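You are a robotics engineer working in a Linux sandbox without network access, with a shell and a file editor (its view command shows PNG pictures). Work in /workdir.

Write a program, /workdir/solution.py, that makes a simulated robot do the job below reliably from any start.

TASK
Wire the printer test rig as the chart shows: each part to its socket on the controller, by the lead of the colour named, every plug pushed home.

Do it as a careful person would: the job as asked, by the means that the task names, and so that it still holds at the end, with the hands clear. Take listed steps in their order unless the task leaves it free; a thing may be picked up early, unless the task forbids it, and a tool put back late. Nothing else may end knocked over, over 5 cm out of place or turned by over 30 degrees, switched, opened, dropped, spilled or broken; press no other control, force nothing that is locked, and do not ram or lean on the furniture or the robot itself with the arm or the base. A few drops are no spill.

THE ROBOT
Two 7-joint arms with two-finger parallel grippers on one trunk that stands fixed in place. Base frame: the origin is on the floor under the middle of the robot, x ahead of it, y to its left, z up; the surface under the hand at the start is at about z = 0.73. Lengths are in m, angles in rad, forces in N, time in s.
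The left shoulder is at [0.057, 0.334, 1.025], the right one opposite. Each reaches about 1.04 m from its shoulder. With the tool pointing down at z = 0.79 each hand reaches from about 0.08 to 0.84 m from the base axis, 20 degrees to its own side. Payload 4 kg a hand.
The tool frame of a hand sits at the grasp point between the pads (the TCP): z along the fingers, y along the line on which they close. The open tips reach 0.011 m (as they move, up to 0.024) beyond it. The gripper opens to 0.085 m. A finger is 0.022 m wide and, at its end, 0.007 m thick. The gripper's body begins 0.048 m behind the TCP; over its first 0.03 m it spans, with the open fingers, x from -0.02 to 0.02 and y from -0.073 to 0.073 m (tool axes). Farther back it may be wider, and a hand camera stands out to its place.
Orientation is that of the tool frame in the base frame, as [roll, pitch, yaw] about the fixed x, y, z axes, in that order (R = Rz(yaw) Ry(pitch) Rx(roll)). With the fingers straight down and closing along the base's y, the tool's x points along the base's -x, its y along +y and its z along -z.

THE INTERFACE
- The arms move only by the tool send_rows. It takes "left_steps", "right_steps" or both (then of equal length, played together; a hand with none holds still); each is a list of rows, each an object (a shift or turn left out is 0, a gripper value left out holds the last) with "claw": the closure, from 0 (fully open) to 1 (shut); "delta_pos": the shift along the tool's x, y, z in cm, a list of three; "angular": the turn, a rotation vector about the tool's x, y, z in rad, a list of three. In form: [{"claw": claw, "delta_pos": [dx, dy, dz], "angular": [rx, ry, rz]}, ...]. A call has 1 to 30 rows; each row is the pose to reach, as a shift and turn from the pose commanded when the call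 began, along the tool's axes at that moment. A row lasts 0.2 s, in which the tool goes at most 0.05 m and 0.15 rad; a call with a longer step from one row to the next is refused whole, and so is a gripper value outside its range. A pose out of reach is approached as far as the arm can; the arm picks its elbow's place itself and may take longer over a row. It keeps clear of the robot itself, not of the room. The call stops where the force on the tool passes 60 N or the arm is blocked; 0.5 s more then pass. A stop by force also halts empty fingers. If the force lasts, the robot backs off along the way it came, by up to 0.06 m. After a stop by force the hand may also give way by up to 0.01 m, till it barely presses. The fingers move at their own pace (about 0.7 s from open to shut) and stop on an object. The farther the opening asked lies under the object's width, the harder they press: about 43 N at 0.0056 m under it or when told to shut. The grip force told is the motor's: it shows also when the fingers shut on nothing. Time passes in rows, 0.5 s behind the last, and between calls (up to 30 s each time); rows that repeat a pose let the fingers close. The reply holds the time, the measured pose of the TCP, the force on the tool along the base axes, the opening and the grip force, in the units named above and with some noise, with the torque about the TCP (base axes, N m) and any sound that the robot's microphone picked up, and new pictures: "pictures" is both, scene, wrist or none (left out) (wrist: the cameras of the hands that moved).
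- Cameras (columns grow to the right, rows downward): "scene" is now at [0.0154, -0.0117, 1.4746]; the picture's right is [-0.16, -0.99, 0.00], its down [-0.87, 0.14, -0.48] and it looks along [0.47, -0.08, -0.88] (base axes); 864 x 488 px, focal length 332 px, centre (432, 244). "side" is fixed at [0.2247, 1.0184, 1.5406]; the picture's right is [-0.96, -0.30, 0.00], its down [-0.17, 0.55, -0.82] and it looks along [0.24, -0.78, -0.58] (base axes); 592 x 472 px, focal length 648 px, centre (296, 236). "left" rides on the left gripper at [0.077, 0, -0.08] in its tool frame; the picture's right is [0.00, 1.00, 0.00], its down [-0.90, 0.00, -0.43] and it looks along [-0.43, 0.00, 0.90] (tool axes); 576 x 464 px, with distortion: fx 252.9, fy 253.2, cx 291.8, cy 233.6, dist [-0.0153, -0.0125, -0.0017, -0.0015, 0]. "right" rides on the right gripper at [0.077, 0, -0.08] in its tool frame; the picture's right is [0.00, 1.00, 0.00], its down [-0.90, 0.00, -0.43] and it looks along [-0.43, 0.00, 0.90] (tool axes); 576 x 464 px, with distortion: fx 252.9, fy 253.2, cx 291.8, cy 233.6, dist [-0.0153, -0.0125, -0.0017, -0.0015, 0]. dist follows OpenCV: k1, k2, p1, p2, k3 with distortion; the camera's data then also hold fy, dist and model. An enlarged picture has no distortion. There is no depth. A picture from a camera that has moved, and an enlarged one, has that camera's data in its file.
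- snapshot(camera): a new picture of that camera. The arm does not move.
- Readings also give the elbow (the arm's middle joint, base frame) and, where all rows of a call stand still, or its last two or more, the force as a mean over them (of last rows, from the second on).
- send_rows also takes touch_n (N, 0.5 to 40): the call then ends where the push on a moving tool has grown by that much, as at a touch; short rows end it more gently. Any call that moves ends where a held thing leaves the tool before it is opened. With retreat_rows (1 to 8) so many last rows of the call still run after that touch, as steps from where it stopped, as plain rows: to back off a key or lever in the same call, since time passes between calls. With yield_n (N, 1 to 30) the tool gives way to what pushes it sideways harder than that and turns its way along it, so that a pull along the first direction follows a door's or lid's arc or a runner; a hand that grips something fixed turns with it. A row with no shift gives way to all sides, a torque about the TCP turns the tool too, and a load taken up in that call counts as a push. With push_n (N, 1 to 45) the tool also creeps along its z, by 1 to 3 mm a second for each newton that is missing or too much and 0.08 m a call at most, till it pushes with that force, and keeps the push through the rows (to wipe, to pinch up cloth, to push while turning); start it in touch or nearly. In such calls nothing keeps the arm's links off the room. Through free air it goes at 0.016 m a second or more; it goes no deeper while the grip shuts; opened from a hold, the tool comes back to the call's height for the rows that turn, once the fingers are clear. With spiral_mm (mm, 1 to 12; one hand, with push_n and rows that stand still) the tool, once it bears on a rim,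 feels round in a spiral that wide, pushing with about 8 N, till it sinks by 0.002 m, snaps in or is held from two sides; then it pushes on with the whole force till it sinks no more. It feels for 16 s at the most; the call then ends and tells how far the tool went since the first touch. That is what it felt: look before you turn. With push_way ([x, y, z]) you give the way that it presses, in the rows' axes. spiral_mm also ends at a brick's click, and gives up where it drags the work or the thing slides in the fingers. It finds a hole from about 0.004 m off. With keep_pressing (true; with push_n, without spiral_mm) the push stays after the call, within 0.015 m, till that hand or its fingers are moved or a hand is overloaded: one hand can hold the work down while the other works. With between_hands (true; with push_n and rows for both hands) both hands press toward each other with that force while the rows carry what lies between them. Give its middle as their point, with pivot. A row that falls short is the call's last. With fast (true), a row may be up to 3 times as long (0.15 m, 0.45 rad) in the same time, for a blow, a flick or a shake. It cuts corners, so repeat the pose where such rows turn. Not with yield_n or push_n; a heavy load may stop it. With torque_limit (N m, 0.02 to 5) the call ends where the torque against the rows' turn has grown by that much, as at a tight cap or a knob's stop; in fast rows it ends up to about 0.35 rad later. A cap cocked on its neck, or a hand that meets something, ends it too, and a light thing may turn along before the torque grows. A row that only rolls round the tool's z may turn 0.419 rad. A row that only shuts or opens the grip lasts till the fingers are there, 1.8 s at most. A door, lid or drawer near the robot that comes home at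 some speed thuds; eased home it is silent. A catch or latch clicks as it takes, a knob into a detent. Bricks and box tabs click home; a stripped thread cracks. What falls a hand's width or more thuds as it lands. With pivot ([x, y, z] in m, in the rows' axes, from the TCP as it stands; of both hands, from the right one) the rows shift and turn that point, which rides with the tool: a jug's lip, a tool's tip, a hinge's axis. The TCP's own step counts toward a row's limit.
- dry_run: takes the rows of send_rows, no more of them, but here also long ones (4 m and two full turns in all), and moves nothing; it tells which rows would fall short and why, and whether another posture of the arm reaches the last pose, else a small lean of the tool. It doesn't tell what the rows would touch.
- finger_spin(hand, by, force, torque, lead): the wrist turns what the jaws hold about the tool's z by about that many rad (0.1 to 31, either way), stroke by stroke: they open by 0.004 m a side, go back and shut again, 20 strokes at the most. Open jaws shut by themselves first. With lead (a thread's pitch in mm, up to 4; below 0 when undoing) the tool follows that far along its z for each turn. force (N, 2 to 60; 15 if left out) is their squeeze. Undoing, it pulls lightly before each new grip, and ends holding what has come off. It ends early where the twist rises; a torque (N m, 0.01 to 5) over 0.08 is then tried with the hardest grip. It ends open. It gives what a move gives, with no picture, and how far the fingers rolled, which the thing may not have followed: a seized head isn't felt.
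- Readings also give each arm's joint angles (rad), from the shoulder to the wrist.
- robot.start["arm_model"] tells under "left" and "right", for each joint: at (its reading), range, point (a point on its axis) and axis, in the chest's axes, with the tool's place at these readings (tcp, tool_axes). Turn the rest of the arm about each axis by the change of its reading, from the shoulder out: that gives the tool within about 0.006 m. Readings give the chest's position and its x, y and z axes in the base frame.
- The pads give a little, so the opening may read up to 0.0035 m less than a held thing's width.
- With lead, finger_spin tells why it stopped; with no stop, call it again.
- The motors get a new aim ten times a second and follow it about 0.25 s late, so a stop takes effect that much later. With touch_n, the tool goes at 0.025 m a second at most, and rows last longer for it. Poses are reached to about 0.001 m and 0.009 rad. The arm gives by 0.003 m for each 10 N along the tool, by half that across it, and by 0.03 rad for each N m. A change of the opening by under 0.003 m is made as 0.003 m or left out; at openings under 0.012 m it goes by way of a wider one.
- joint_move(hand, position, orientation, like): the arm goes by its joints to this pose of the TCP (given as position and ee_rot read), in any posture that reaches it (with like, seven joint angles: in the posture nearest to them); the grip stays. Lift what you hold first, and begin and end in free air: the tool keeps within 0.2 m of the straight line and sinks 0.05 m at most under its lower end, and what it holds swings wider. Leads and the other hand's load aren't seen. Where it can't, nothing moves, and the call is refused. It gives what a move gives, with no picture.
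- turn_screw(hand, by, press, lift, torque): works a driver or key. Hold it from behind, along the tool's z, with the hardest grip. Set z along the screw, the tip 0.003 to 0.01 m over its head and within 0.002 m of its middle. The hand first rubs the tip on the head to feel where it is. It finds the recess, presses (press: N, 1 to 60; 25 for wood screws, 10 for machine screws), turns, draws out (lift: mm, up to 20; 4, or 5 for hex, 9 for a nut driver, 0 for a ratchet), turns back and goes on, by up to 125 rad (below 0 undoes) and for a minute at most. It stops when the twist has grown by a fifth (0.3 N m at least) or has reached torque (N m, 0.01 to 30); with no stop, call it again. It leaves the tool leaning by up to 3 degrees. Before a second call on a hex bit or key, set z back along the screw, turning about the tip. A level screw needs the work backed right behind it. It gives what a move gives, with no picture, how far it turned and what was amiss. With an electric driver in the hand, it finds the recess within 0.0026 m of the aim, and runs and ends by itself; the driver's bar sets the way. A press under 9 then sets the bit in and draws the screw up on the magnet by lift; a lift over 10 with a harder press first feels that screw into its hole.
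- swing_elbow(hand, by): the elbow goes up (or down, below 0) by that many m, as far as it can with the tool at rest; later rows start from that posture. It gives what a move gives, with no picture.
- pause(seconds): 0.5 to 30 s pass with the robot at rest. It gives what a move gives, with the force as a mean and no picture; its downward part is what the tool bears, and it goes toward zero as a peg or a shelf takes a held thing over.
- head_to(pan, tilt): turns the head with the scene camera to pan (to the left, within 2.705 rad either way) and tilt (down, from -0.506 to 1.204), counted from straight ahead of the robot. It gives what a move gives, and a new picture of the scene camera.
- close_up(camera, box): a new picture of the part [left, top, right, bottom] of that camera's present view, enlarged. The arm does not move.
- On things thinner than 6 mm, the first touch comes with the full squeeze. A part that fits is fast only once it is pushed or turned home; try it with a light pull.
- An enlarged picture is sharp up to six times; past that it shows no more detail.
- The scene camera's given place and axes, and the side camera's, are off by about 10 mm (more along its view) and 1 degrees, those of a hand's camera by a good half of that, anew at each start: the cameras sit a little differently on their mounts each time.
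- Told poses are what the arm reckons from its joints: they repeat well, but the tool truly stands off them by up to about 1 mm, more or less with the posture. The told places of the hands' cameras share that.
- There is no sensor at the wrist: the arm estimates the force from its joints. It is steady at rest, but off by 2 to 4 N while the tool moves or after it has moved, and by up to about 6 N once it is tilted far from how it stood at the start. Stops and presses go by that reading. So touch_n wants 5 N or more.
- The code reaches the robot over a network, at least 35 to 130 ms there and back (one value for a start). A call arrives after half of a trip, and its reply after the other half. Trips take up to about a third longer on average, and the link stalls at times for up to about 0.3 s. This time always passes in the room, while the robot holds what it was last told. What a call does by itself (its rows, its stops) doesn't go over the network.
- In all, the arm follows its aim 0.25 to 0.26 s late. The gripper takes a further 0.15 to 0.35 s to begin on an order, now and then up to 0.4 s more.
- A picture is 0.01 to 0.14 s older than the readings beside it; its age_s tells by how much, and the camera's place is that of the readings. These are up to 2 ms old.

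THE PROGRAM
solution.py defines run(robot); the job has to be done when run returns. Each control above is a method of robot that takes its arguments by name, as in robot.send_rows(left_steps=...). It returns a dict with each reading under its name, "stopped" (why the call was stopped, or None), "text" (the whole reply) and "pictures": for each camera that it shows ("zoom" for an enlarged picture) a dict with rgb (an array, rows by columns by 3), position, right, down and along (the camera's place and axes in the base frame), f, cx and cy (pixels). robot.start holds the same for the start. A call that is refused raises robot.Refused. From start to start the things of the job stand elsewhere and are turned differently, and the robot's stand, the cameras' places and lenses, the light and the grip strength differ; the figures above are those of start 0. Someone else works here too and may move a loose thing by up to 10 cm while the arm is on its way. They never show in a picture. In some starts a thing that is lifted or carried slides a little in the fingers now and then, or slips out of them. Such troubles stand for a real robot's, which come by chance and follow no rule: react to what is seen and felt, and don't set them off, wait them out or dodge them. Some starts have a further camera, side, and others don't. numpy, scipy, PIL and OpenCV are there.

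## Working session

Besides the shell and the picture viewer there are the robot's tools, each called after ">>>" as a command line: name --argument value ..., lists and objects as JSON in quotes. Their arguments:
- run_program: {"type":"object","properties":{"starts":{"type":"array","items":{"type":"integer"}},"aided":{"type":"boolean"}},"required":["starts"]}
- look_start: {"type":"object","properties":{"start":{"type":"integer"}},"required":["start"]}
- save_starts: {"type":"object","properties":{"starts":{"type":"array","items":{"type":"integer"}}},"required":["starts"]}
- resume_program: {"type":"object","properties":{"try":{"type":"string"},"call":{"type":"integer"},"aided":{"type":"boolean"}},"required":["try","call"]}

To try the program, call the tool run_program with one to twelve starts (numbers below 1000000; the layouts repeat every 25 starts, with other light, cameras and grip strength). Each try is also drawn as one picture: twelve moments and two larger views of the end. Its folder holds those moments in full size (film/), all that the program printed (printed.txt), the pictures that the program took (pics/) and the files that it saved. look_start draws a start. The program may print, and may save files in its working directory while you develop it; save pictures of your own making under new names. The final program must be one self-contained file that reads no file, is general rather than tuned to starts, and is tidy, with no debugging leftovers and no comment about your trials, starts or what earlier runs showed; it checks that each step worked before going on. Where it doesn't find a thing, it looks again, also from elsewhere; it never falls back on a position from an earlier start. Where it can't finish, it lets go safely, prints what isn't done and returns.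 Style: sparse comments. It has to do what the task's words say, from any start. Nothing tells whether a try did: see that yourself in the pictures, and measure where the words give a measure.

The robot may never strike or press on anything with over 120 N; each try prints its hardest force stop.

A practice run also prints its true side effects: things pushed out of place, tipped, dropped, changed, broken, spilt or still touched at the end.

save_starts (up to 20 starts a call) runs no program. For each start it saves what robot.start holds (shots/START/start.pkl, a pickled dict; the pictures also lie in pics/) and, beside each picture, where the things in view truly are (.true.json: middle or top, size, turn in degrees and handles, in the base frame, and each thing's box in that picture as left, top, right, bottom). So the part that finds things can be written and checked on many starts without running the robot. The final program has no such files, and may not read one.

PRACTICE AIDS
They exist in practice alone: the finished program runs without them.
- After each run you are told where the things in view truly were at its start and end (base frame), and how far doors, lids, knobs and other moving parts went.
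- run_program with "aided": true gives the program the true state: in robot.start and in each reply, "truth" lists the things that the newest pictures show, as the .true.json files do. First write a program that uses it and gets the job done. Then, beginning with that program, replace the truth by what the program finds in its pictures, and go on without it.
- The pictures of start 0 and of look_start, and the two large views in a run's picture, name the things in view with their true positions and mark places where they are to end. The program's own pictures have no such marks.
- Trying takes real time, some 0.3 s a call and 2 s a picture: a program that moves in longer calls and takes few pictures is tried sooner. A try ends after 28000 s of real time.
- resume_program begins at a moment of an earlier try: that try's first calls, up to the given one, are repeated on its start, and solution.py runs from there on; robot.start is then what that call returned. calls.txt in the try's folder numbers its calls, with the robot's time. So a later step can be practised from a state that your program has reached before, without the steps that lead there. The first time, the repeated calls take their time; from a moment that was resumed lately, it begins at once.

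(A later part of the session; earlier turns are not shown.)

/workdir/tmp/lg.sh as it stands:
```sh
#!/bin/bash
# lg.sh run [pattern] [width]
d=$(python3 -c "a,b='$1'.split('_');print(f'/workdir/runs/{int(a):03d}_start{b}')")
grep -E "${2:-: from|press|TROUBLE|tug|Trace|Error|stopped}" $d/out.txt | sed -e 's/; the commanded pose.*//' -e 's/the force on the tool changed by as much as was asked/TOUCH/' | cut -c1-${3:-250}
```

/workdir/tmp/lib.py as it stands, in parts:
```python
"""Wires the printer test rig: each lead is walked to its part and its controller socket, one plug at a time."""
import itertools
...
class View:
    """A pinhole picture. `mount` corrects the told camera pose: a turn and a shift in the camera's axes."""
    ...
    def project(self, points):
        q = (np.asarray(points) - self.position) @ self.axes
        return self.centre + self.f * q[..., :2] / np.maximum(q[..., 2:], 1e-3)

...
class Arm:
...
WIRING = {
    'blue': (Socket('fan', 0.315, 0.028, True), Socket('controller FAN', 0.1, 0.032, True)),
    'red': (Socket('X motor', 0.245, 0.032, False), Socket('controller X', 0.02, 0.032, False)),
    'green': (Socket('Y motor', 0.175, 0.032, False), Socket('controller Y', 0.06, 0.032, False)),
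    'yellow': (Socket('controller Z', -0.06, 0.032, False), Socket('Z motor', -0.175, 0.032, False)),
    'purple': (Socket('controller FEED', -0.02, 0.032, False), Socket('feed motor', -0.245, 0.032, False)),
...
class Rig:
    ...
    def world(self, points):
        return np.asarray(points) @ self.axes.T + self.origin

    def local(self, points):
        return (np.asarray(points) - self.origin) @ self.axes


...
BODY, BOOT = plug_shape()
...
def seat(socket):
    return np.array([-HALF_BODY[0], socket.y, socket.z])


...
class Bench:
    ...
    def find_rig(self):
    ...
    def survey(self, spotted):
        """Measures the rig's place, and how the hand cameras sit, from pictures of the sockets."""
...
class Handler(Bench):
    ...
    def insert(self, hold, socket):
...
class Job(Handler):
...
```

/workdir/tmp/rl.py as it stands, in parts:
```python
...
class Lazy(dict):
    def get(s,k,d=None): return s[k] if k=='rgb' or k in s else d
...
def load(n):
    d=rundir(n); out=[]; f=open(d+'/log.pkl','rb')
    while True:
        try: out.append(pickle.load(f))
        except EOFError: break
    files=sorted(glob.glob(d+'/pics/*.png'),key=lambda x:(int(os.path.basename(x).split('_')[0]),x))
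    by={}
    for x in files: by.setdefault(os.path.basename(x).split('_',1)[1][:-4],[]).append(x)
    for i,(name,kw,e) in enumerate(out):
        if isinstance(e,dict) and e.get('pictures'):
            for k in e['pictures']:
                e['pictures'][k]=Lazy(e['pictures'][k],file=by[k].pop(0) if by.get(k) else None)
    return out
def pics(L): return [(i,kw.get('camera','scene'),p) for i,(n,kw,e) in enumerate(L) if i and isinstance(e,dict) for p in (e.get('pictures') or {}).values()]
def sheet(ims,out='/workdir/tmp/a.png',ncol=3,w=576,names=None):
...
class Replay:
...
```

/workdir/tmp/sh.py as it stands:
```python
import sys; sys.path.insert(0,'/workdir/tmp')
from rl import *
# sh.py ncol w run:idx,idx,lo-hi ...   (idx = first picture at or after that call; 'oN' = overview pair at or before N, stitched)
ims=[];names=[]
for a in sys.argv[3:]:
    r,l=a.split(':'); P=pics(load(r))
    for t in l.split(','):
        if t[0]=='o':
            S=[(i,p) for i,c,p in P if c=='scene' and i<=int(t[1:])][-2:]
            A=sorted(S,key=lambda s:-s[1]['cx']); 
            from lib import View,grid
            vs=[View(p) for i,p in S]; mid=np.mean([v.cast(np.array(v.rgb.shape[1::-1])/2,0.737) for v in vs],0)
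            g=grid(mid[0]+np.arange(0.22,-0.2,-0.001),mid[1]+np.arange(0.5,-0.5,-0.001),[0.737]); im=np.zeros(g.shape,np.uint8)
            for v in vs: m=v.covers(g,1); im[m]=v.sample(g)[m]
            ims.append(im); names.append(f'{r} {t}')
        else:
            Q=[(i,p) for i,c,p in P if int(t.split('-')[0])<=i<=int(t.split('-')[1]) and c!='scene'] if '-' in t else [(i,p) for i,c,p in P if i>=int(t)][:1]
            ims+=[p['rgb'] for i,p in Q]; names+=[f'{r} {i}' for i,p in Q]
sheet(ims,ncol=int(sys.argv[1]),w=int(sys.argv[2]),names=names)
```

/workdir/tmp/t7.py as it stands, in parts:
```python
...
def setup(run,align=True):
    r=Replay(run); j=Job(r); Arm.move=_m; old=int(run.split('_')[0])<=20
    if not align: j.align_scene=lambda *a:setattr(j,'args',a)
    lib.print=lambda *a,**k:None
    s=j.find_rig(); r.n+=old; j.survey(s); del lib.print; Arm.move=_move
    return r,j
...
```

>>> run_program --starts '[101,128,154,181,207,235,261,277]'

```text
start 101: the program ran to its end; ended at 1085 s after 707 calls; force stops 0; side effects: none; picture: runs/023_start101/film.png
truly, at the start (base frame, m): blue test lead middle [0.813, 0.081, 0.733]; blue lead plug middle [0.708, 0.076, 0.737], turned 72.0 degrees; blue lead plug middle [0.732, 0.148, 0.737], turned 72.0 degrees; red test lead middle [0.805, 0.012, 0.735]; red lead plug middle [0.747, -0.078, 0.737], turned 126.0 degrees; red lead plug middle [0.702, -0.017, 0.737], turned 126.0 degrees; green test lead middle [0.807, -0.346, 0.733]; green lead plug middle [0.704, -0.316, 0.737], turned 53.0 degrees; green lead plug middle [0.749, -0.255, 0.737], turned 53.0 degrees; yellow test lead middle [0.865, 0.31, 0.733]; yellow lead plug middle [0.782, 0.244, 0.737], turned 107.0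 degrees; yellow lead plug middle [0.759, 0.317, 0.737], turned 107.0 degrees; purple test lead middle [0.784, 0.277, 0.74]; purple lead plug middle [0.693, 0.222, 0.737], turned 99.0 degrees; purple lead plug middle [0.681, 0.297, 0.737], turned 99.0 degrees; orange test lead middle [0.779, -0.188, 0.733]
truly, at the end (base frame, m): blue test lead middle [0.698, -0.178, 0.756]; blue lead plug middle [0.622, -0.07, 0.762], turned 89.0 degrees; blue lead plug middle [0.623, -0.285, 0.758], turned 90.0 degrees; red test lead middle [0.701, -0.103, 0.744]; red lead plug middle [0.621, -0.215, 0.762], turned 90.0 degrees; red lead plug middle [0.621, 0.01, 0.762], turned 89.0 degrees; green test lead middle [0.705, -0.085, 0.748]; green lead plug middle [0.621, -0.03, 0.762], turned 90.0 degrees; green lead plug middle [0.621, -0.145, 0.762], turned 90.0 degrees; yellow test lead middle [0.703, 0.149, 0.748]; yellow lead plug middle [0.621, 0.205, 0.762], turned 90.0 degrees; yellow lead plug middle [0.621, 0.09, 0.762], turned 90.0 degrees; purple test lead middle [0.7, 0.164, 0.746]; purple lead plug middle [0.621, 0.05, 0.762], turned 90.0 degrees; purple lead plug middle [0.621, 0.275, 0.762], turned 90.0 degrees; orange test lead middle [0.699, 0.237, 0.756]
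seated 12 proud 0 setbacks 1 steps 22

start 128: the program ran to its end; ended at 1063 s after 702 calls; force stops 0; side effects: none; picture: runs/023_start128/film.png
truly, at the start (base frame, m): blue test lead middle [0.772, 0.075, 0.735]; blue lead plug middle [0.674, 0.096, 0.737], turned 55.0 degrees; blue lead plug middle [0.71, 0.163, 0.737], turned 56.0 degrees; red test lead middle [0.761, -0.012, 0.734]; red lead plug middle [0.645, -0.024, 0.737], turned 80.0 degrees; red lead plug middle [0.681, 0.04, 0.738], turned 85.0 degrees; green test lead middle [0.709, -0.34, 0.733]; green lead plug middle [0.603, -0.33, 0.737], turned 64.0 degrees; green lead plug middle [0.637, -0.261, 0.737], turned 64.0 degrees; yellow test lead middle [0.757, 0.428, 0.733]; yellow lead plug middle [0.651, 0.425, 0.737], turned 71.0 degrees; yellow lead plug middle [0.676, 0.497, 0.737], turned 71.0 degrees; purple test lead middle [0.836, 0.242, 0.733]; purple lead plug middle [0.733, 0.214, 0.737], turned 84.0 degrees; purple lead plug middle [0.74, 0.289, 0.737], turned 84.0 degrees; orange test lead middle [0.787, -0.164, 0.733]
truly, at the end (base frame, m): blue test lead middle [0.647, -0.128, 0.755]; blue lead plug middle [0.572, -0.02, 0.762], turned 89.0 degrees; blue lead plug middle [0.572, -0.235, 0.758], turned 90.0 degrees; red test lead middle [0.651, -0.053, 0.744]; red lead plug middle [0.571, -0.165, 0.762], turned 91.0 degrees; red lead plug middle [0.571, 0.059, 0.762], turned 88.0 degrees; green test lead middle [0.656, -0.034, 0.749]; green lead plug middle [0.571, 0.02, 0.762], turned 90.0 degrees; green lead plug middle [0.571, -0.095, 0.762], turned 90.0 degrees; yellow test lead middle [0.653, 0.198, 0.748]; yellow lead plug middle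 [0.571, 0.255, 0.762], turned 89.0 degrees; yellow lead plug middle [0.571, 0.14, 0.762], turned 90.0 degrees; purple test lead middle [0.651, 0.213, 0.745]; purple lead plug middle [0.571, 0.1, 0.762], turned 90.0 degrees; purple lead plug middle [0.571, 0.325, 0.762], turned 89.0 degrees; orange test lead middle [0.649, 0.287, 0.757]
seated 12 proud 0 setbacks 0 steps 20

start 154: the program ran to its end; ended at 954 s after 626 calls; force stops 0; side effects: none; picture: runs/023_start154/film.png
truly, at the start (base frame, m): blue test lead middle [0.524, -0.006, 0.733]; blue lead plug middle [0.627, 0.013, 0.737], turned -100.0 degrees; blue lead plug middle [0.614, -0.062, 0.737], turned -100.0 degrees; red test lead middle [0.506, 0.14, 0.733]; red lead plug middle [0.614, 0.135, 0.737], turned -113.0 degrees; red lead plug middle [0.583, 0.066, 0.737], turned -112.0 degrees; green test lead middle [0.474, 0.348, 0.733]; green lead plug middle [0.572, 0.391, 0.737], turned -87.0 degrees; green lead plug middle [0.575, 0.315, 0.737], turned -87.0 degrees; yellow test lead middle [0.455, -0.304, 0.733]; yellow lead plug middle [0.558, -0.277, 0.737], turned -96.0 degrees; yellow lead plug middle [0.55, -0.352, 0.737], turned -96.0 degrees; purple test lead middle [0.517, -0.138, 0.733]; purple lead plug middle [0.62, -0.112, 0.737], turned -97.0 degrees; purple lead plug middle [0.611, -0.187, 0.737], turned -97.0 degrees; orange test lead middle [0.471, 0.186, 0.734]
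truly, at the end (base frame, m): blue test lead middle [0.602, 0.227, 0.755]; blue lead plug middle [0.678, 0.12, 0.762], turned -90.0 degrees; blue lead plug middle [0.677, 0.335, 0.758], turned -90.0 degrees; red test lead middle [0.598, 0.152, 0.744]; red lead plug middle [0.679, 0.264, 0.762], turned -90.0 degrees; red lead plug middle [0.679, 0.04, 0.762], turned -92.0 degrees; green test lead middle [0.595, 0.133, 0.748]; green lead plug middle [0.679, 0.08, 0.762], turned -90.0 degrees; green lead plug middle [0.679, 0.194, 0.762], turned -90.0 degrees; yellow test lead middle [0.596, -0.099, 0.748]; yellow lead plug middle [0.679, -0.155, 0.762], turned -91.0 degrees; yellow lead plug middle [0.678, -0.04, 0.762], turned -90.0 degrees; purple test lead middle [0.599, -0.113, 0.744]; purple lead plug middle [0.679, 0.0, 0.762], turned -89.0 degrees; purple lead plug middle [0.679, -0.225, 0.762], turned -91.0 degrees; orange test lead middle [0.601, -0.188, 0.755]
seated 12 proud 0 setbacks 1 steps 19

start 181: the program ran to its end; ended at 2032 s after 1197 calls; force stops 0; side effects: none; picture: runs/023_start181/film.png
truly, at the start (base frame, m): blue test lead middle [0.485, -0.153, 0.734]; blue lead plug middle [0.572, -0.082, 0.737], turned -68.0 degrees; blue lead plug middle [0.584, -0.165, 0.738], turned -71.0 degrees; red test lead middle [0.478, 0.018, 0.733]; red lead plug middle [0.581, 0.049, 0.737], turned -94.0 degrees; red lead plug middle [0.575, -0.027, 0.737], turned -94.0 degrees; green test lead middle [0.405, 0.328, 0.733]; green lead plug middle [0.512, 0.319, 0.737], turned -115.0 degrees; green lead plug middle [0.479, 0.251, 0.737], turned -115.0 degrees; yellow test lead middle [0.437, -0.31, 0.733]; yellow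 lead plug middle [0.543, -0.324, 0.737], turned -118.0 degrees; yellow lead plug middle [0.507, -0.391, 0.737], turned -118.0 degrees; purple test lead middle [0.497, -0.228, 0.734]; purple lead plug middle [0.598, -0.197, 0.737], turned -95.0 degrees; purple lead plug middle [0.595, -0.272, 0.737], turned -94.0 degrees; orange test lead middle [0.452, 0.197, 0.733]
truly, at the end (base frame, m): blue test lead middle [0.601, 0.174, 0.753]; blue lead plug middle [0.677, 0.07, 0.761], turned -91.0 degrees; blue lead plug middle [0.678, 0.285, 0.758], turned -89.0 degrees; red test lead middle [0.599, 0.106, 0.743]; red lead plug middle [0.679, 0.215, 0.762], turned -90.0 degrees; red lead plug middle [0.679, -0.01, 0.762], turned -92.0 degrees; green test lead middle [0.405, 0.328, 0.733]; green lead plug middle [0.512, 0.319, 0.737], turned -115.0 degrees; green lead plug middle [0.479, 0.251, 0.737], turned -115.0 degrees; yellow test lead middle [0.597, -0.147, 0.749]; yellow lead plug middle [0.679, -0.205, 0.762], turned -91.0 degrees; yellow lead plug middle [0.679, -0.09, 0.762], turned -90.0 degrees; purple test lead middle [0.602, 0.033, 0.748]; purple lead plug middle [0.587, -0.013, 0.738], turned 153.0 degrees; purple lead plug middle [0.679, -0.049, 0.762], turned -92.0 degrees; orange test lead middle [0.407, 0.149, 0.733]
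seated 6 proud 4 setbacks 24 steps 40

start 207: the program ran to its end; ended at 932 s after 602 calls; force stops 0; side effects: none; picture: runs/023_start207/film.png
truly, at the start (base frame, m): blue test lead middle [0.498, -0.139, 0.733]; blue lead plug middle [0.599, -0.112, 0.737], turned -96.0 degrees; blue lead plug middle [0.591, -0.188, 0.737], turned -96.0 degrees; red test lead middle [0.512, -0.006, 0.733]; red lead plug middle [0.614, 0.028, 0.737], turned -93.0 degrees; red lead plug middle [0.61, -0.048, 0.737], turned -93.0 degrees; green test lead middle [0.425, 0.284, 0.733]; green lead plug middle [0.532, 0.287, 0.737], turned -109.0 degrees; green lead plug middle [0.507, 0.215, 0.737], turned -109.0 degrees; yellow test lead middle [0.469, -0.425, 0.733]; yellow lead plug middle [0.574, -0.409, 0.737], turned -102.0 degrees; yellow lead plug middle [0.558, -0.483, 0.737], turned -102.0 degrees; purple test lead middle [0.505, -0.259, 0.733]; purple lead plug middle [0.607, -0.29, 0.737], turned -128.0 degrees; purple lead plug middle [0.561, -0.35, 0.737], turned -128.0 degrees; orange test lead middle [0.421, 0.066, 0.733]
truly, at the end (base frame, m): blue test lead middle [0.603, 0.127, 0.754]; blue lead plug middle [0.678, 0.02, 0.762], turned -91.0 degrees; blue lead plug middle [0.678, 0.235, 0.758], turned -90.0 degrees; red test lead middle [0.598, 0.052, 0.744]; red lead plug middle [0.679, 0.164, 0.762], turned -90.0 degrees; red lead plug middle [0.679, -0.06, 0.762], turned -90.0 degrees; green test lead middle [0.594, 0.034, 0.749]; green lead plug middle [0.679, -0.02, 0.761], turned -90.0 degrees; green lead plug middle [0.679, 0.094, 0.762], turned -90.0 degrees; yellow test lead middle [0.597, -0.199, 0.747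]; yellow lead plug middle [0.679, -0.255, 0.762], turned -90.0 degrees; yellow lead plug middle [0.679, -0.14, 0.762], turned -90.0 degrees; purple test lead middle [0.6, -0.213, 0.744]; purple lead plug middle [0.679, -0.1, 0.762], turned -90.0 degrees; purple lead plug middle [0.679, -0.325, 0.762], turned -91.0 degrees; orange test lead middle [0.601, -0.288, 0.755]
seated 12 proud 0 setbacks 0 steps 17

start 235: the program ran to its end; ended at 1136 s after 691 calls; force stops 0; side effects: none; picture: runs/023_start235/film.png
truly, at the start (base frame, m): blue test lead middle [0.794, 0.127, 0.733]; blue lead plug middle [0.698, 0.086, 0.737], turned 92.0 degrees; blue lead plug middle [0.695, 0.162, 0.737], turned 92.0 degrees; red test lead middle [0.817, -0.08, 0.733]; red lead plug middle [0.71, -0.087, 0.737], turned 73.0 degrees; red lead plug middle [0.732, -0.014, 0.737], turned 73.0 degrees; green test lead middle [0.859, -0.241, 0.733]; green lead plug middle [0.781, -0.314, 0.737], turned 113.0 degrees; green lead plug middle [0.752, -0.244, 0.737], turned 113.0 degrees; yellow test lead middle [0.844, 0.408, 0.733]; yellow lead plug middle [0.755, 0.348, 0.737], turned 103.0 degrees; yellow lead plug middle [0.738, 0.422, 0.737], turned 103.0 degrees; purple test lead middle [0.804, 0.221, 0.733]; purple lead plug middle [0.698, 0.209, 0.737], turned 75.0 degrees; purple lead plug middle [0.718, 0.283, 0.737], turned 75.0 degrees; orange test lead middle [0.785, -0.181, 0.733]
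truly, at the end (base frame, m): blue test lead middle [0.699, -0.177, 0.755]; blue lead plug middle [0.622, -0.07, 0.762], turned 90.0 degrees; blue lead plug middle [0.622, -0.285, 0.758], turned 90.0 degrees; red test lead middle [0.702, -0.103, 0.745]; red lead plug middle [0.621, -0.215, 0.762], turned 91.0 degrees; red lead plug middle [0.621, 0.01, 0.762], turned 89.0 degrees; green test lead middle [0.705, -0.083, 0.748]; green lead plug middle [0.621, -0.03, 0.762], turned 90.0 degrees; green lead plug middle [0.621, -0.145, 0.762], turned 91.0 degrees; yellow test lead middle [0.703, 0.148, 0.747]; yellow lead plug middle [0.621, 0.205, 0.762], turned 89.0 degrees; yellow lead plug middle [0.621, 0.09, 0.762], turned 90.0 degrees; purple test lead middle [0.7, 0.163, 0.744]; purple lead plug middle [0.621, 0.05, 0.762], turned 90.0 degrees; purple lead plug middle [0.621, 0.275, 0.762], turned 90.0 degrees; orange test lead middle [0.697, 0.237, 0.754]
seated 12 proud 0 setbacks 0 steps 21

start 261: the program ran to its end; ended at 1003 s after 621 calls; force stops 0; side effects: none; picture: runs/023_start261/film.png
truly, at the start (base frame, m): blue test lead middle [0.502, -0.123, 0.733]; blue lead plug middle [0.606, -0.113, 0.737], turned -106.0 degrees; blue lead plug middle [0.586, -0.186, 0.737], turned -106.0 degrees; red test lead middle [0.511, -0.001, 0.733]; red lead plug middle [0.611, 0.038, 0.737], turned -89.0 degrees; red lead plug middle [0.611, -0.038, 0.737], turned -89.0 degrees; green test lead middle [0.484, 0.273, 0.733]; green lead plug middle [0.587, 0.3, 0.737], turned -96.0 degrees; green lead plug middle [0.58, 0.225, 0.737], turned -96.0 degrees; yellow test lead middle [0.482, -0.427, 0.733]; yellow lead plug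 middle [0.57, -0.368, 0.737], turned -77.0 degrees; yellow lead plug middle [0.587, -0.442, 0.737], turned -77.0 degrees; purple test lead middle [0.474, -0.275, 0.733]; purple lead plug middle [0.57, -0.228, 0.737], turned -85.0 degrees; purple lead plug middle [0.577, -0.304, 0.737], turned -85.0 degrees; orange test lead middle [0.476, 0.157, 0.733]
truly, at the end (base frame, m): blue test lead middle [0.603, 0.128, 0.755]; blue lead plug middle [0.677, 0.02, 0.762], turned -91.0 degrees; blue lead plug middle [0.678, 0.235, 0.758], turned -90.0 degrees; red test lead middle [0.599, 0.052, 0.745]; red lead plug middle [0.68, 0.164, 0.762], turned -90.0 degrees; red lead plug middle [0.679, -0.06, 0.762], turned -90.0 degrees; green test lead middle [0.594, 0.033, 0.75]; green lead plug middle [0.679, -0.021, 0.762], turned -90.0 degrees; green lead plug middle [0.679, 0.094, 0.762], turned -90.0 degrees; yellow test lead middle [0.597, -0.198, 0.748]; yellow lead plug middle [0.679, -0.255, 0.762], turned -90.0 degrees; yellow lead plug middle [0.679, -0.14, 0.762], turned -90.0 degrees; purple test lead middle [0.599, -0.213, 0.744]; purple lead plug middle [0.679, -0.1, 0.762], turned -90.0 degrees; purple lead plug middle [0.679, -0.325, 0.762], turned -91.0 degrees; orange test lead middle [0.601, -0.288, 0.755]
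seated 12 proud 0 setbacks 0 steps 18

start 277: the program ran to its end; ended at 1061 s after 666 calls; force stops 0; side effects: none; picture: runs/023_start277/film.png
truly, at the start (base frame, m): blue test lead middle [0.778, 0.159, 0.733]; blue lead plug middle [0.691, 0.1, 0.737], turned 103.0 degrees; blue lead plug middle [0.674, 0.174, 0.737], turned 103.0 degrees; red test lead middle [0.776, 0.008, 0.733]; red lead plug middle [0.673, -0.02, 0.737], turned 85.0 degrees; red lead plug middle [0.68, 0.055, 0.737], turned 85.0 degrees; green test lead middle [0.792, -0.27, 0.733]; green lead plug middle [0.694, -0.321, 0.737], turned 99.0 degrees; green lead plug middle [0.691, -0.233, 0.737], turned 91.0 degrees; yellow test lead middle [0.803, 0.41, 0.733]; yellow lead plug middle [0.704, 0.371, 0.737], turned 91.0 degrees; yellow lead plug middle [0.703, 0.447, 0.737], turned 91.0 degrees; purple test lead middle [0.758, 0.291, 0.733]; purple lead plug middle [0.657, 0.258, 0.737], turned 87.0 degrees; purple lead plug middle [0.66, 0.334, 0.737], turned 88.0 degrees; orange test lead middle [0.752, -0.152, 0.733]
truly, at the end (base frame, m): blue test lead middle [0.648, -0.128, 0.755]; blue lead plug middle [0.572, -0.02, 0.762], turned 89.0 degrees; blue lead plug middle [0.572, -0.235, 0.758], turned 90.0 degrees; red test lead middle [0.651, -0.052, 0.744]; red lead plug middle [0.571, -0.165, 0.762], turned 90.0 degrees; red lead plug middle [0.571, 0.06, 0.762], turned 90.0 degrees; green test lead middle [0.655, -0.034, 0.748]; green lead plug middle [0.571, 0.02, 0.762], turned 90.0 degrees; green lead plug middle [0.571, -0.095, 0.762], turned 90.0 degrees; yellow test lead middle [0.653, 0.198, 0.748]; yellow lead plug middle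 [0.571, 0.255, 0.762], turned 89.0 degrees; yellow lead plug middle [0.571, 0.14, 0.762], turned 90.0 degrees; purple test lead middle [0.651, 0.213, 0.744]; purple lead plug middle [0.571, 0.1, 0.762], turned 91.0 degrees; purple lead plug middle [0.571, 0.325, 0.762], turned 90.0 degrees; orange test lead middle [0.648, 0.287, 0.756]
seated 12 proud 0 setbacks 0 steps 19
```

```bash
cd /workdir; tmp/lg.sh 23_181 ': from|TROUBLE|tug|Trace|press|gap|^[0-9]+ [0-9]+ \[|^scene' 120 | sed -e 's/ cost .* call/ call/' -e 's/ order.*//' -e 's/\(press [A-Za-z]*\).*/\1/' | tr '\n' ';' | sed -e 's/;  */;/g' -e 's/controller /c/g' | cut -c1-4200
```

```text
10 12 [0.23 0.64 9.02] [ 0.6909 -0.0291  0.73  ] 0.0125;10 24 [0.13 0.21 0.6 ] [ 0.6902 -0.0302  0.73  ] -0.0008;10 24 [0.13 0.22 0.55] [ 0.6903 -0.0302  0.73  ] -0.0008;scene 16 [ 0.001 -0.019 -0.002  0.007  0.007 -0.   ] 3.5;orange: from [-0.151  0.167] to [-0.19  0.15] call 43;orange: from [-0.134  0.239] to [-0.19  0.21] call 63;red: from [-0.118  0.002] to cX call 83;press True;gap cX 9.0 -0.3 0.52;press False;gap cX 9.3 -1.0 0.46;press False;gap cX 7.9 -1.0 0.43;press False;gap cX 8.8 -1.0 0.53;TROUBLE the red plug in the cX socket is not home call 184 ;red: from [-0.095  0.095] to X motor call 188;press True;gap X motor -0.3 -0.2 0.93;blue: from [-0.12  -0.052] to cFAN call 223;press True;gap cFAN 0.6 0.1 0.94;purple: from [-0.11  -0.221] to [-0.07  -0.225] call 257;purple: from [-0.071 -0.198] to [-0.11  -0.225] call 281;tug [-0.107 -0.171  0.007] 2.54 [-0.047  0.017  0.   ] 0.0 [0.0005 0.0005 0.0063];TROUBLE a cable was not gripped call 290 ;purple: from [-0.07  -0.198] to [-0.11  -0.225] call 295;TROUBLE the fingers met something beside the purple plug call 308 ;purple: from [-0.078 -0.157] to [-0.19 -0.12] call 312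;tug [-0.072 -0.181  0.007] -1.31 [ 0.01  -0.039  0.   ] 0.0 [0.0006 0.0001 0.0122];TROUBLE a cable was not gripped call 320 ;purple: from [-0.07  -0.197] to [-0.11  -0.225] call 324;tug [-0.119 -0.161  0.007] 2.56 [-0.047  0.017  0.   ] 0.0032 [-0.0004  0.      0.0002];purple: from [-0.113 -0.177] to [-0.11  -0.225] call 338;purple: from [-0.106 -0.222] to [-0.07  -0.225] call 362;purple: from [-0.068 -0.214] to [-0.15  -0.225] call 386;blue: from [-0.073 -0.127] to fan call 410;tug [-0.162 -0.02   0.007] 1.81 [-0.035  0.036  0.   ] 0.0032 [-0.0001 -0.0002 -0.0004];purple: from [-0.105 -0.118] to [-0.19 -0.12] call 425;tug [-0.092 -0.14   0.007] -1.05 [ 0.02  -0.035  0.   ] 0.0115 [-0.0003  0.0001 -0.0008];blue: from [-0.087 -0.12 ] to fan call 438;press True;gap fan -1.1 0.2 0.80;yellow: from [-0.152 -0.29 ] to Z motor call 477;press True;gap Z motor 9.3 -0.3 0.68;press False;gap Z motor 9.7 -0.8 0.56;press False;gap Z motor 8.4 -0.9 0.52;press False;gap Z motor 8.9 -0.7 0.66;TROUBLE the yellow plug in the Z motor socket is not home call 562 ;yellow: from [-0.174 -0.352] to cZ call 568;press True;gap cZ 8.8 -0.4 0.64;press False;gap cZ 10.0 -0.9 0.55;press False;gap cZ 8.4 -0.9 0.49;press False;gap cZ 9.0 -0.8 0.66;TROUBLE the yellow plug in the cZ socket is not home call 669 ;purple: from [-0.155 -0.005] to cFEED call 675;press True;gap cFEED 8.6 -0.4 0.45;press False;gap cFEED 8.2 -0.8 0.41;press False;gap cFEED 6.2 -0.9 0.37;TROUBLE the purple plug is not in the cFEED socket call 752 ;tug [-0.073  0.008  0.007] 2.36 [-0.045  0.022  0.   ] 0.0024 [0.0005 0.0004 0.0078];tug [-0.082  0.025  0.007] 2.35 [-0.045  0.023  0.   ] 0.0029 [-0.0004 -0.0003  0.013 ];tug [-0.091  0.037  0.007] 2.35 [-0.045  0.023  0.   ] 0.0032 [ 0.0004 -0.0002  0.0127];tug [-0.103  0.045  0.007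] 2.35 [-0.045  0.023  0.   ] 0.0029 [ 0.0005 -0.0002  0.0023];TROUBLE a purple plug was not found call 843 ;TROUBLE a purple plug was not found call 865 ;TROUBLE a purple plug was not found call 887 ;TROUBLE a purple plug was not found call 909 ;TROUBLE a purple plug was not found call 931 ;TROUBLE a purple plug was not found call 953 ;TROUBLE a purple plug was not found call 975 ;TROUBLE a purple plug was not found call 997 ;TROUBLE a purple plug was not found call 1019 ;TROUBLE a purple plug was not found call 1041 ;TROUBLE a purple plug was not found call 1063 ;TROUBLE a purple plug was not found call 1085 ;TROUBLE a purple plug was not found call 1107 ;TROUBLE a purple plug was not found call 1129 ;TROUBLE a purple plug was not found call 1151 ;TROUBLE a purple plug was not found call 1173 ;TROUBLE a purple plug was not found call 1195 ;
```

```bash
cd /workdir/tmp; grep -n -B3 'gap controller X 9.0\|gap X motor\|gap Z motor 9.3\|gap controller FEED 8.6' ../runs/023_start181/out.txt | grep -o '# [0-9]*' | tr '\n' ' '; python3 - <<'EOF'
from rl import *
L=load('23_181'); print([i for i,c,p in pics(L) if c!='scene' and (95<i<135 or 200<i<222 or 490<i<520 or 690<i<715)])
EOF
```

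```text
# 104 # 215 # 498 # 699 [97, 101, 107, 121, 202, 219, 491, 495, 501, 515, 693, 703]
```

```bash
cd /workdir/tmp; python3 sh.py 3 430 23_181:101,107,219,501,693,703
```

```text
(no output)
```

View /workdir/tmp/a.png

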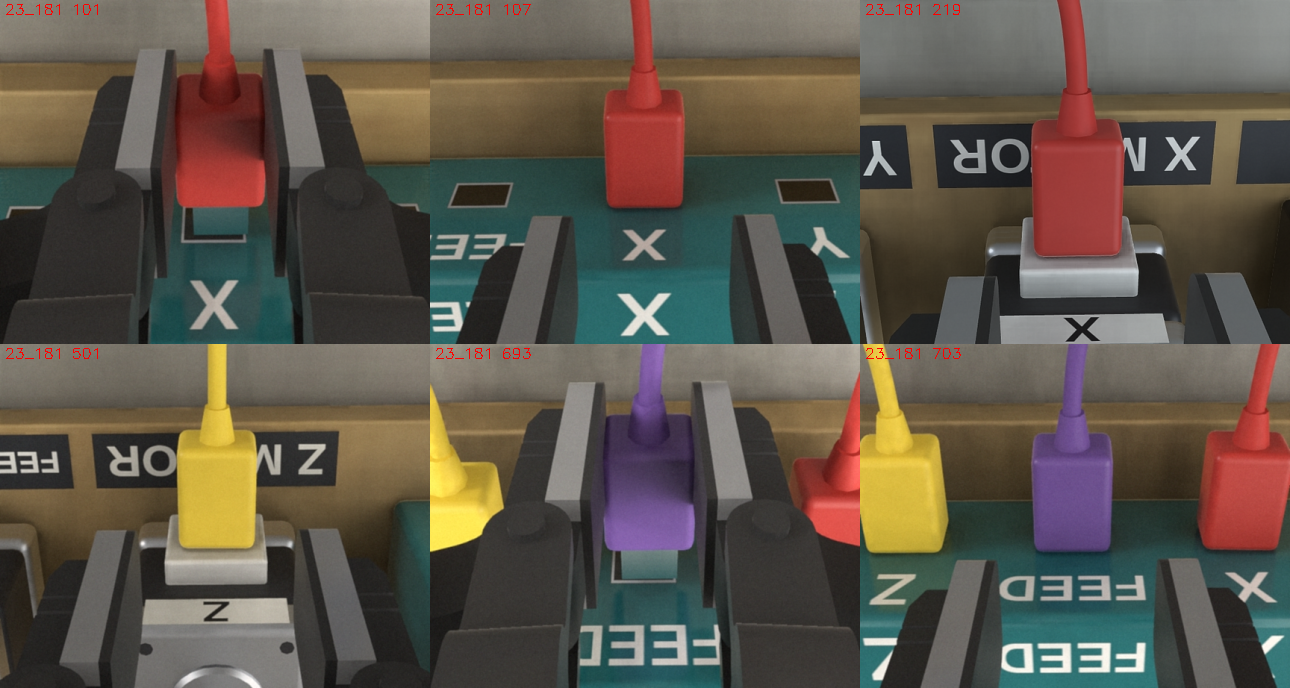

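```bash
cd /workdir/tmp; grep -m4 'line up\|  press' ../runs/023_start181/out.txt | cut -c1-220; python3 - <<'EOF'
import sys
from t7 import *
r,j=setup('23_181'); L=r.L
print([a.mount.round(4) for a in j.arms])
for i in (104,105,106,107,216,217,218,219):
    n,kw,d=L[i]; s='right' if i<200 else 'left'
    if n=='send_rows': print(i,j.rig.local(d[s+'_position']).round(4),np.round(d[s+'_ee_rot'],3),d[s+'_opening'],d['stopped'])
    else: p=d['pictures']['zoom']; print(i,kw,j.rig.local(p['position']).round(4),round(p['f']),p.get('age_s'))
P={i:(c,p) for i,c,p in pics(L)}; ims=[]
for i,sock in ((107,WIRING['red'][1]),(219,WIRING['red'][0]),(703,WIRING['purple'][0])):
    c,p=P[i]; v=View(p,j.arms[c=='right'].mount); im=p['rgb'].copy()
    for part in (BODY,BOOT):
        cv2.polylines(im,[cv2.convexHull(v.project(j.rig.world(part+seat(sock))).astype(np.int32))],True,(255,255,255),1)
    ims.append(im)
sheet(ims,ncol=3,w=400)
EOF
```

```text
  line up controller X seen False hole [0. 0. 0.] slid [-0.5  0.  -0.   0.3  2.4] share 0.47
  press True  [-1. -0.  1.] [ 1.8 -0.   0.1] [0. 0. 0.] 0.0
  press False 4.1/8 4.2/12 4.1/16 4.1/18 [-18.  -4.   5.] [0.  0.2 0.2] [ 0.  -0.2  0.4] -0.014
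  press False 3.9/8 3.8/11 4.0/16 4.0/18 3.8/18/0.05 3.6/16/0.10 3.5/18/0.15 4.2/15/0.10 5.2/17/0.05 5.5/18 6.2/17/-0.05 6.4/18/-0.10 6.5/16/-0.05 6.3/15 6.3/20 [-20.  -3.   3.] [ 2.6  0.2 -1. ] [ 0. -1.  2.] -0.015
[array([-0.0057,  0.0095,  0.0136, -0.0057,  0.0021,  0.0147]), array([-0.,  0.,  0.,  0.,  0., -0.])]
104 [-0.0268  0.0208  0.0525] [-3.134  0.099  3.138] 0.0179 None
105 [-0.0269  0.0207  0.0525] [-3.134  0.099  3.138] 0.028 None
106 [-0.0212  0.0223  0.1016] [3.14  0.108 3.137] 0.028 None
107 {'camera': 'right', 'box': [216, 180, 360, 296]} [-0.1065  0.0222  0.1729] 1002 0.037
216 [-0.0145  0.2452  0.051 ] [-3.14e+00  2.00e-03  3.14e+00] 0.0179 None
217 [-0.0136  0.2462  0.0517] [-3.14e+00  2.00e-03  3.14e+00] 0.028 None
218 [-0.0131  0.2462  0.1014] [-3.14e+00  2.00e-03  3.14e+00] 0.028 None
219 {'camera': 'left', 'box': [225, 173, 369, 289]} [-0.0896  0.2459  0.1818] 1002 0.025
```

View /workdir/tmp/a.png

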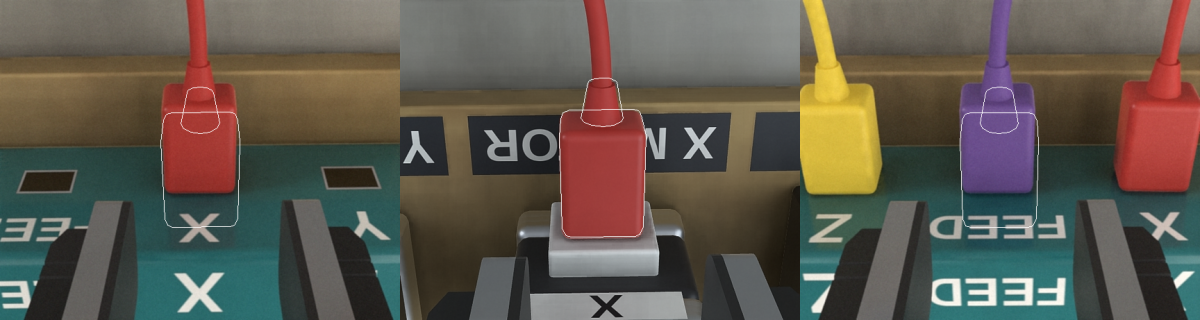

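```bash
cd /workdir/tmp; sed -n 1,22p rl.py | cut -c1-170; cat > mksv.py <<'EOF'
import sys,glob,pickle,os,json; sys.path.insert(0,'/workdir/tmp')
import t7; from t7 import *
S=pickle.load(open('sv.pkl','rb')) if os.path.exists('sv.pkl') else {}
for d in sorted(glob.glob('/workdir/runs/02[0-9]_*')+glob.glob('/workdir/runs/019_*')):
    a,b=d.split('/')[-1].split('_start'); run=f'{int(a)}_{b}'
    if run in S or not os.path.exists(d+'/log.pkl'): continue
    try:
        r=Replay(run); j=Job(r); Arm.move=t7._m; lib.print=lambda *a,**k:None
        s=j.find_rig(); r.n+=int(a)<=20; first=(*j.rig.origin[:2],j.rig.heading); n0=r.n
        j.align_scene=lambda *a:None; j.survey(s)
    except BaseException as e: print(run,'fail',repr(e)[:60]); continue
    vs=[(c,dict(p,rgb=cv2.imencode('.png',p['rgb'])[1])) for i,c,p in pics(r.L) if n0<i<=r.n and c!='scene']
    S[run]=dict(first=first,views=vs,rig=(*j.rig.origin[:2],j.rig.heading),mounts=[x.mount for x in j.arms])
    print(run,len(vs),[(x.mount*1000).round().astype(int).tolist() for x in j.arms],flush=True)
    del r,j
pickle.dump(S,open('sv.pkl','wb'))
EOF
timeout 570 python3 mksv.py 2>&1 | tr -d ',' | paste - - | cut -c1-150
```

```text
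import pickle,glob,cv2,numpy as np,os
def rundir(n):
    a,b=str(n).split('_'); return f'/workdir/runs/{int(a):03d}_start{b}'
class Lazy(dict):
    def get(s,k,d=None): return s[k] if k=='rgb' or k in s else d
    def __missing__(s,k):
        if k=='rgb': return np.ascontiguousarray(cv2.imread(s['file'])[...,::-1])
        raise KeyError(k)
def load(n):
    d=rundir(n); out=[]; f=open(d+'/log.pkl','rb')
    while True:
        try: out.append(pickle.load(f))
        except EOFError: break
    files=sorted(glob.glob(d+'/pics/*.png'),key=lambda x:(int(os.path.basename(x).split('_')[0]),x))
    by={}
    for x in files: by.setdefault(os.path.basename(x).split('_',1)[1][:-4],[]).append(x)
    for i,(name,kw,e) in enumerate(out):
        if isinstance(e,dict) and e.get('pictures'):
            for k in e['pictures']:
                e['pictures'][k]=Lazy(e['pictures'][k],file=by[k].pop(0) if by.get(k) else None)
    return out
def pics(L): return [(i,kw.get('camera','scene'),p) for i,(n,kw,e) in enumerate(L) if i and isinstance(e,dict) for p in (e.get('pictures') or {}).values()]
19_1 10 [[6 0 -3 0 3 -1] [16 25 -2 0 4 1]]	19_10 10 [[14 0 0 1 0 -10] [3 7 -4 4 1 -5]]
19_3 10 [[1 -3 -8 -3 3 -11] [3 -6 -7 -5 -3 -8]]	19_4 10 [[16 3 7 0 -1 -9] [5 11 1 1 4 4]]
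20_136 10 [[12 3 -6 2 2 -11] [11 -6 -2 0 -2 -7]]	20_28 10 [[2 -8 12 -6 -5 3] [-6 1 -6 2 2 5]]
20_29 10 [[5 2 -8 -2 0 -3] [0 16 -12 -1 -4 -13]]	20_31 10 [[5 -6 -4 -6 2 -6] [-5 3 -1 -3 0 8]]
20_32 10 [[-6 3 -5 0 -1 5] [2 6 0 -3 -4 8]]	20_33 10 [[-2 -4 2 -1 1 -5] [6 -12 1 0 2 -2]]
20_54 10 [[-6 -5 19 1 -1 2] [1 -2 5 -4 -5 -14]]	20_55 10 [[2 6 -4 3 3 1] [-8 12 -3 -8 2 -1]]
20_58 10 [[8 -2 -1 4 0 9] [-6 -3 4 -7 3 -4]]	20_82 10 [[7 8 -3 -1 -3 -3] [-5 9 -2 -3 -7 -6]]
21_11 10 [[13 6 -5 3 1 1] [-13 4 14 -1 -1 1]]	21_27 10 [[8 -4 -10 -5 -2 -8] [-7 -8 0 7 -4 8]]
21_55 10 [[5 9 -5 2 3 0] [-7 12 -3 -8 3 -1]]	21_82 10 [[6 10 -5 -2 -4 -3] [-3 11 -3 -3 -6 -6]]
22_25 10 [[-3 7 -7 -3 -4 -6] [1 21 5 5 2 9]]	22_52 10 [[22 5 -8 -6 1 2] [2 2 3 -8 -2 -19]]
22_59 10 [[-3 1 -3 0 2 -10] [5 2 -4 -1 -1 5]]	22_83 10 [[6 6 -3 -2 6 -7] [8 14 -19 3 3 10]]
23_101 10 [[2 11 -13 3 -1 6] [-3 1 9 0 1 1]]	23_128 10 [[0 0 2 5 -2 -9] [0 3 17 0 -3 9]]
23_154 10 [[-3 1 -11 -1 1 1] [4 -4 2 3 4 5]]	23_181 10 [[-6 10 14 -6 2 15] [0 0 0 0 0 0]]
23_207 10 [[-6 4 -1 -9 -1 -3] [-2 -2 0 -3 -3 -1]]	23_235 10 [[1 -2 4 -4 1 -2] [0 3 0 5 0 -4]]
23_261 10 [[-3 -7 1 0 1 3] [6 -7 0 6 1 -9]]	23_277 10 [[1 -5 1 -3 -1 4] [-15 -6 0 -2 -1 -2]]
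```

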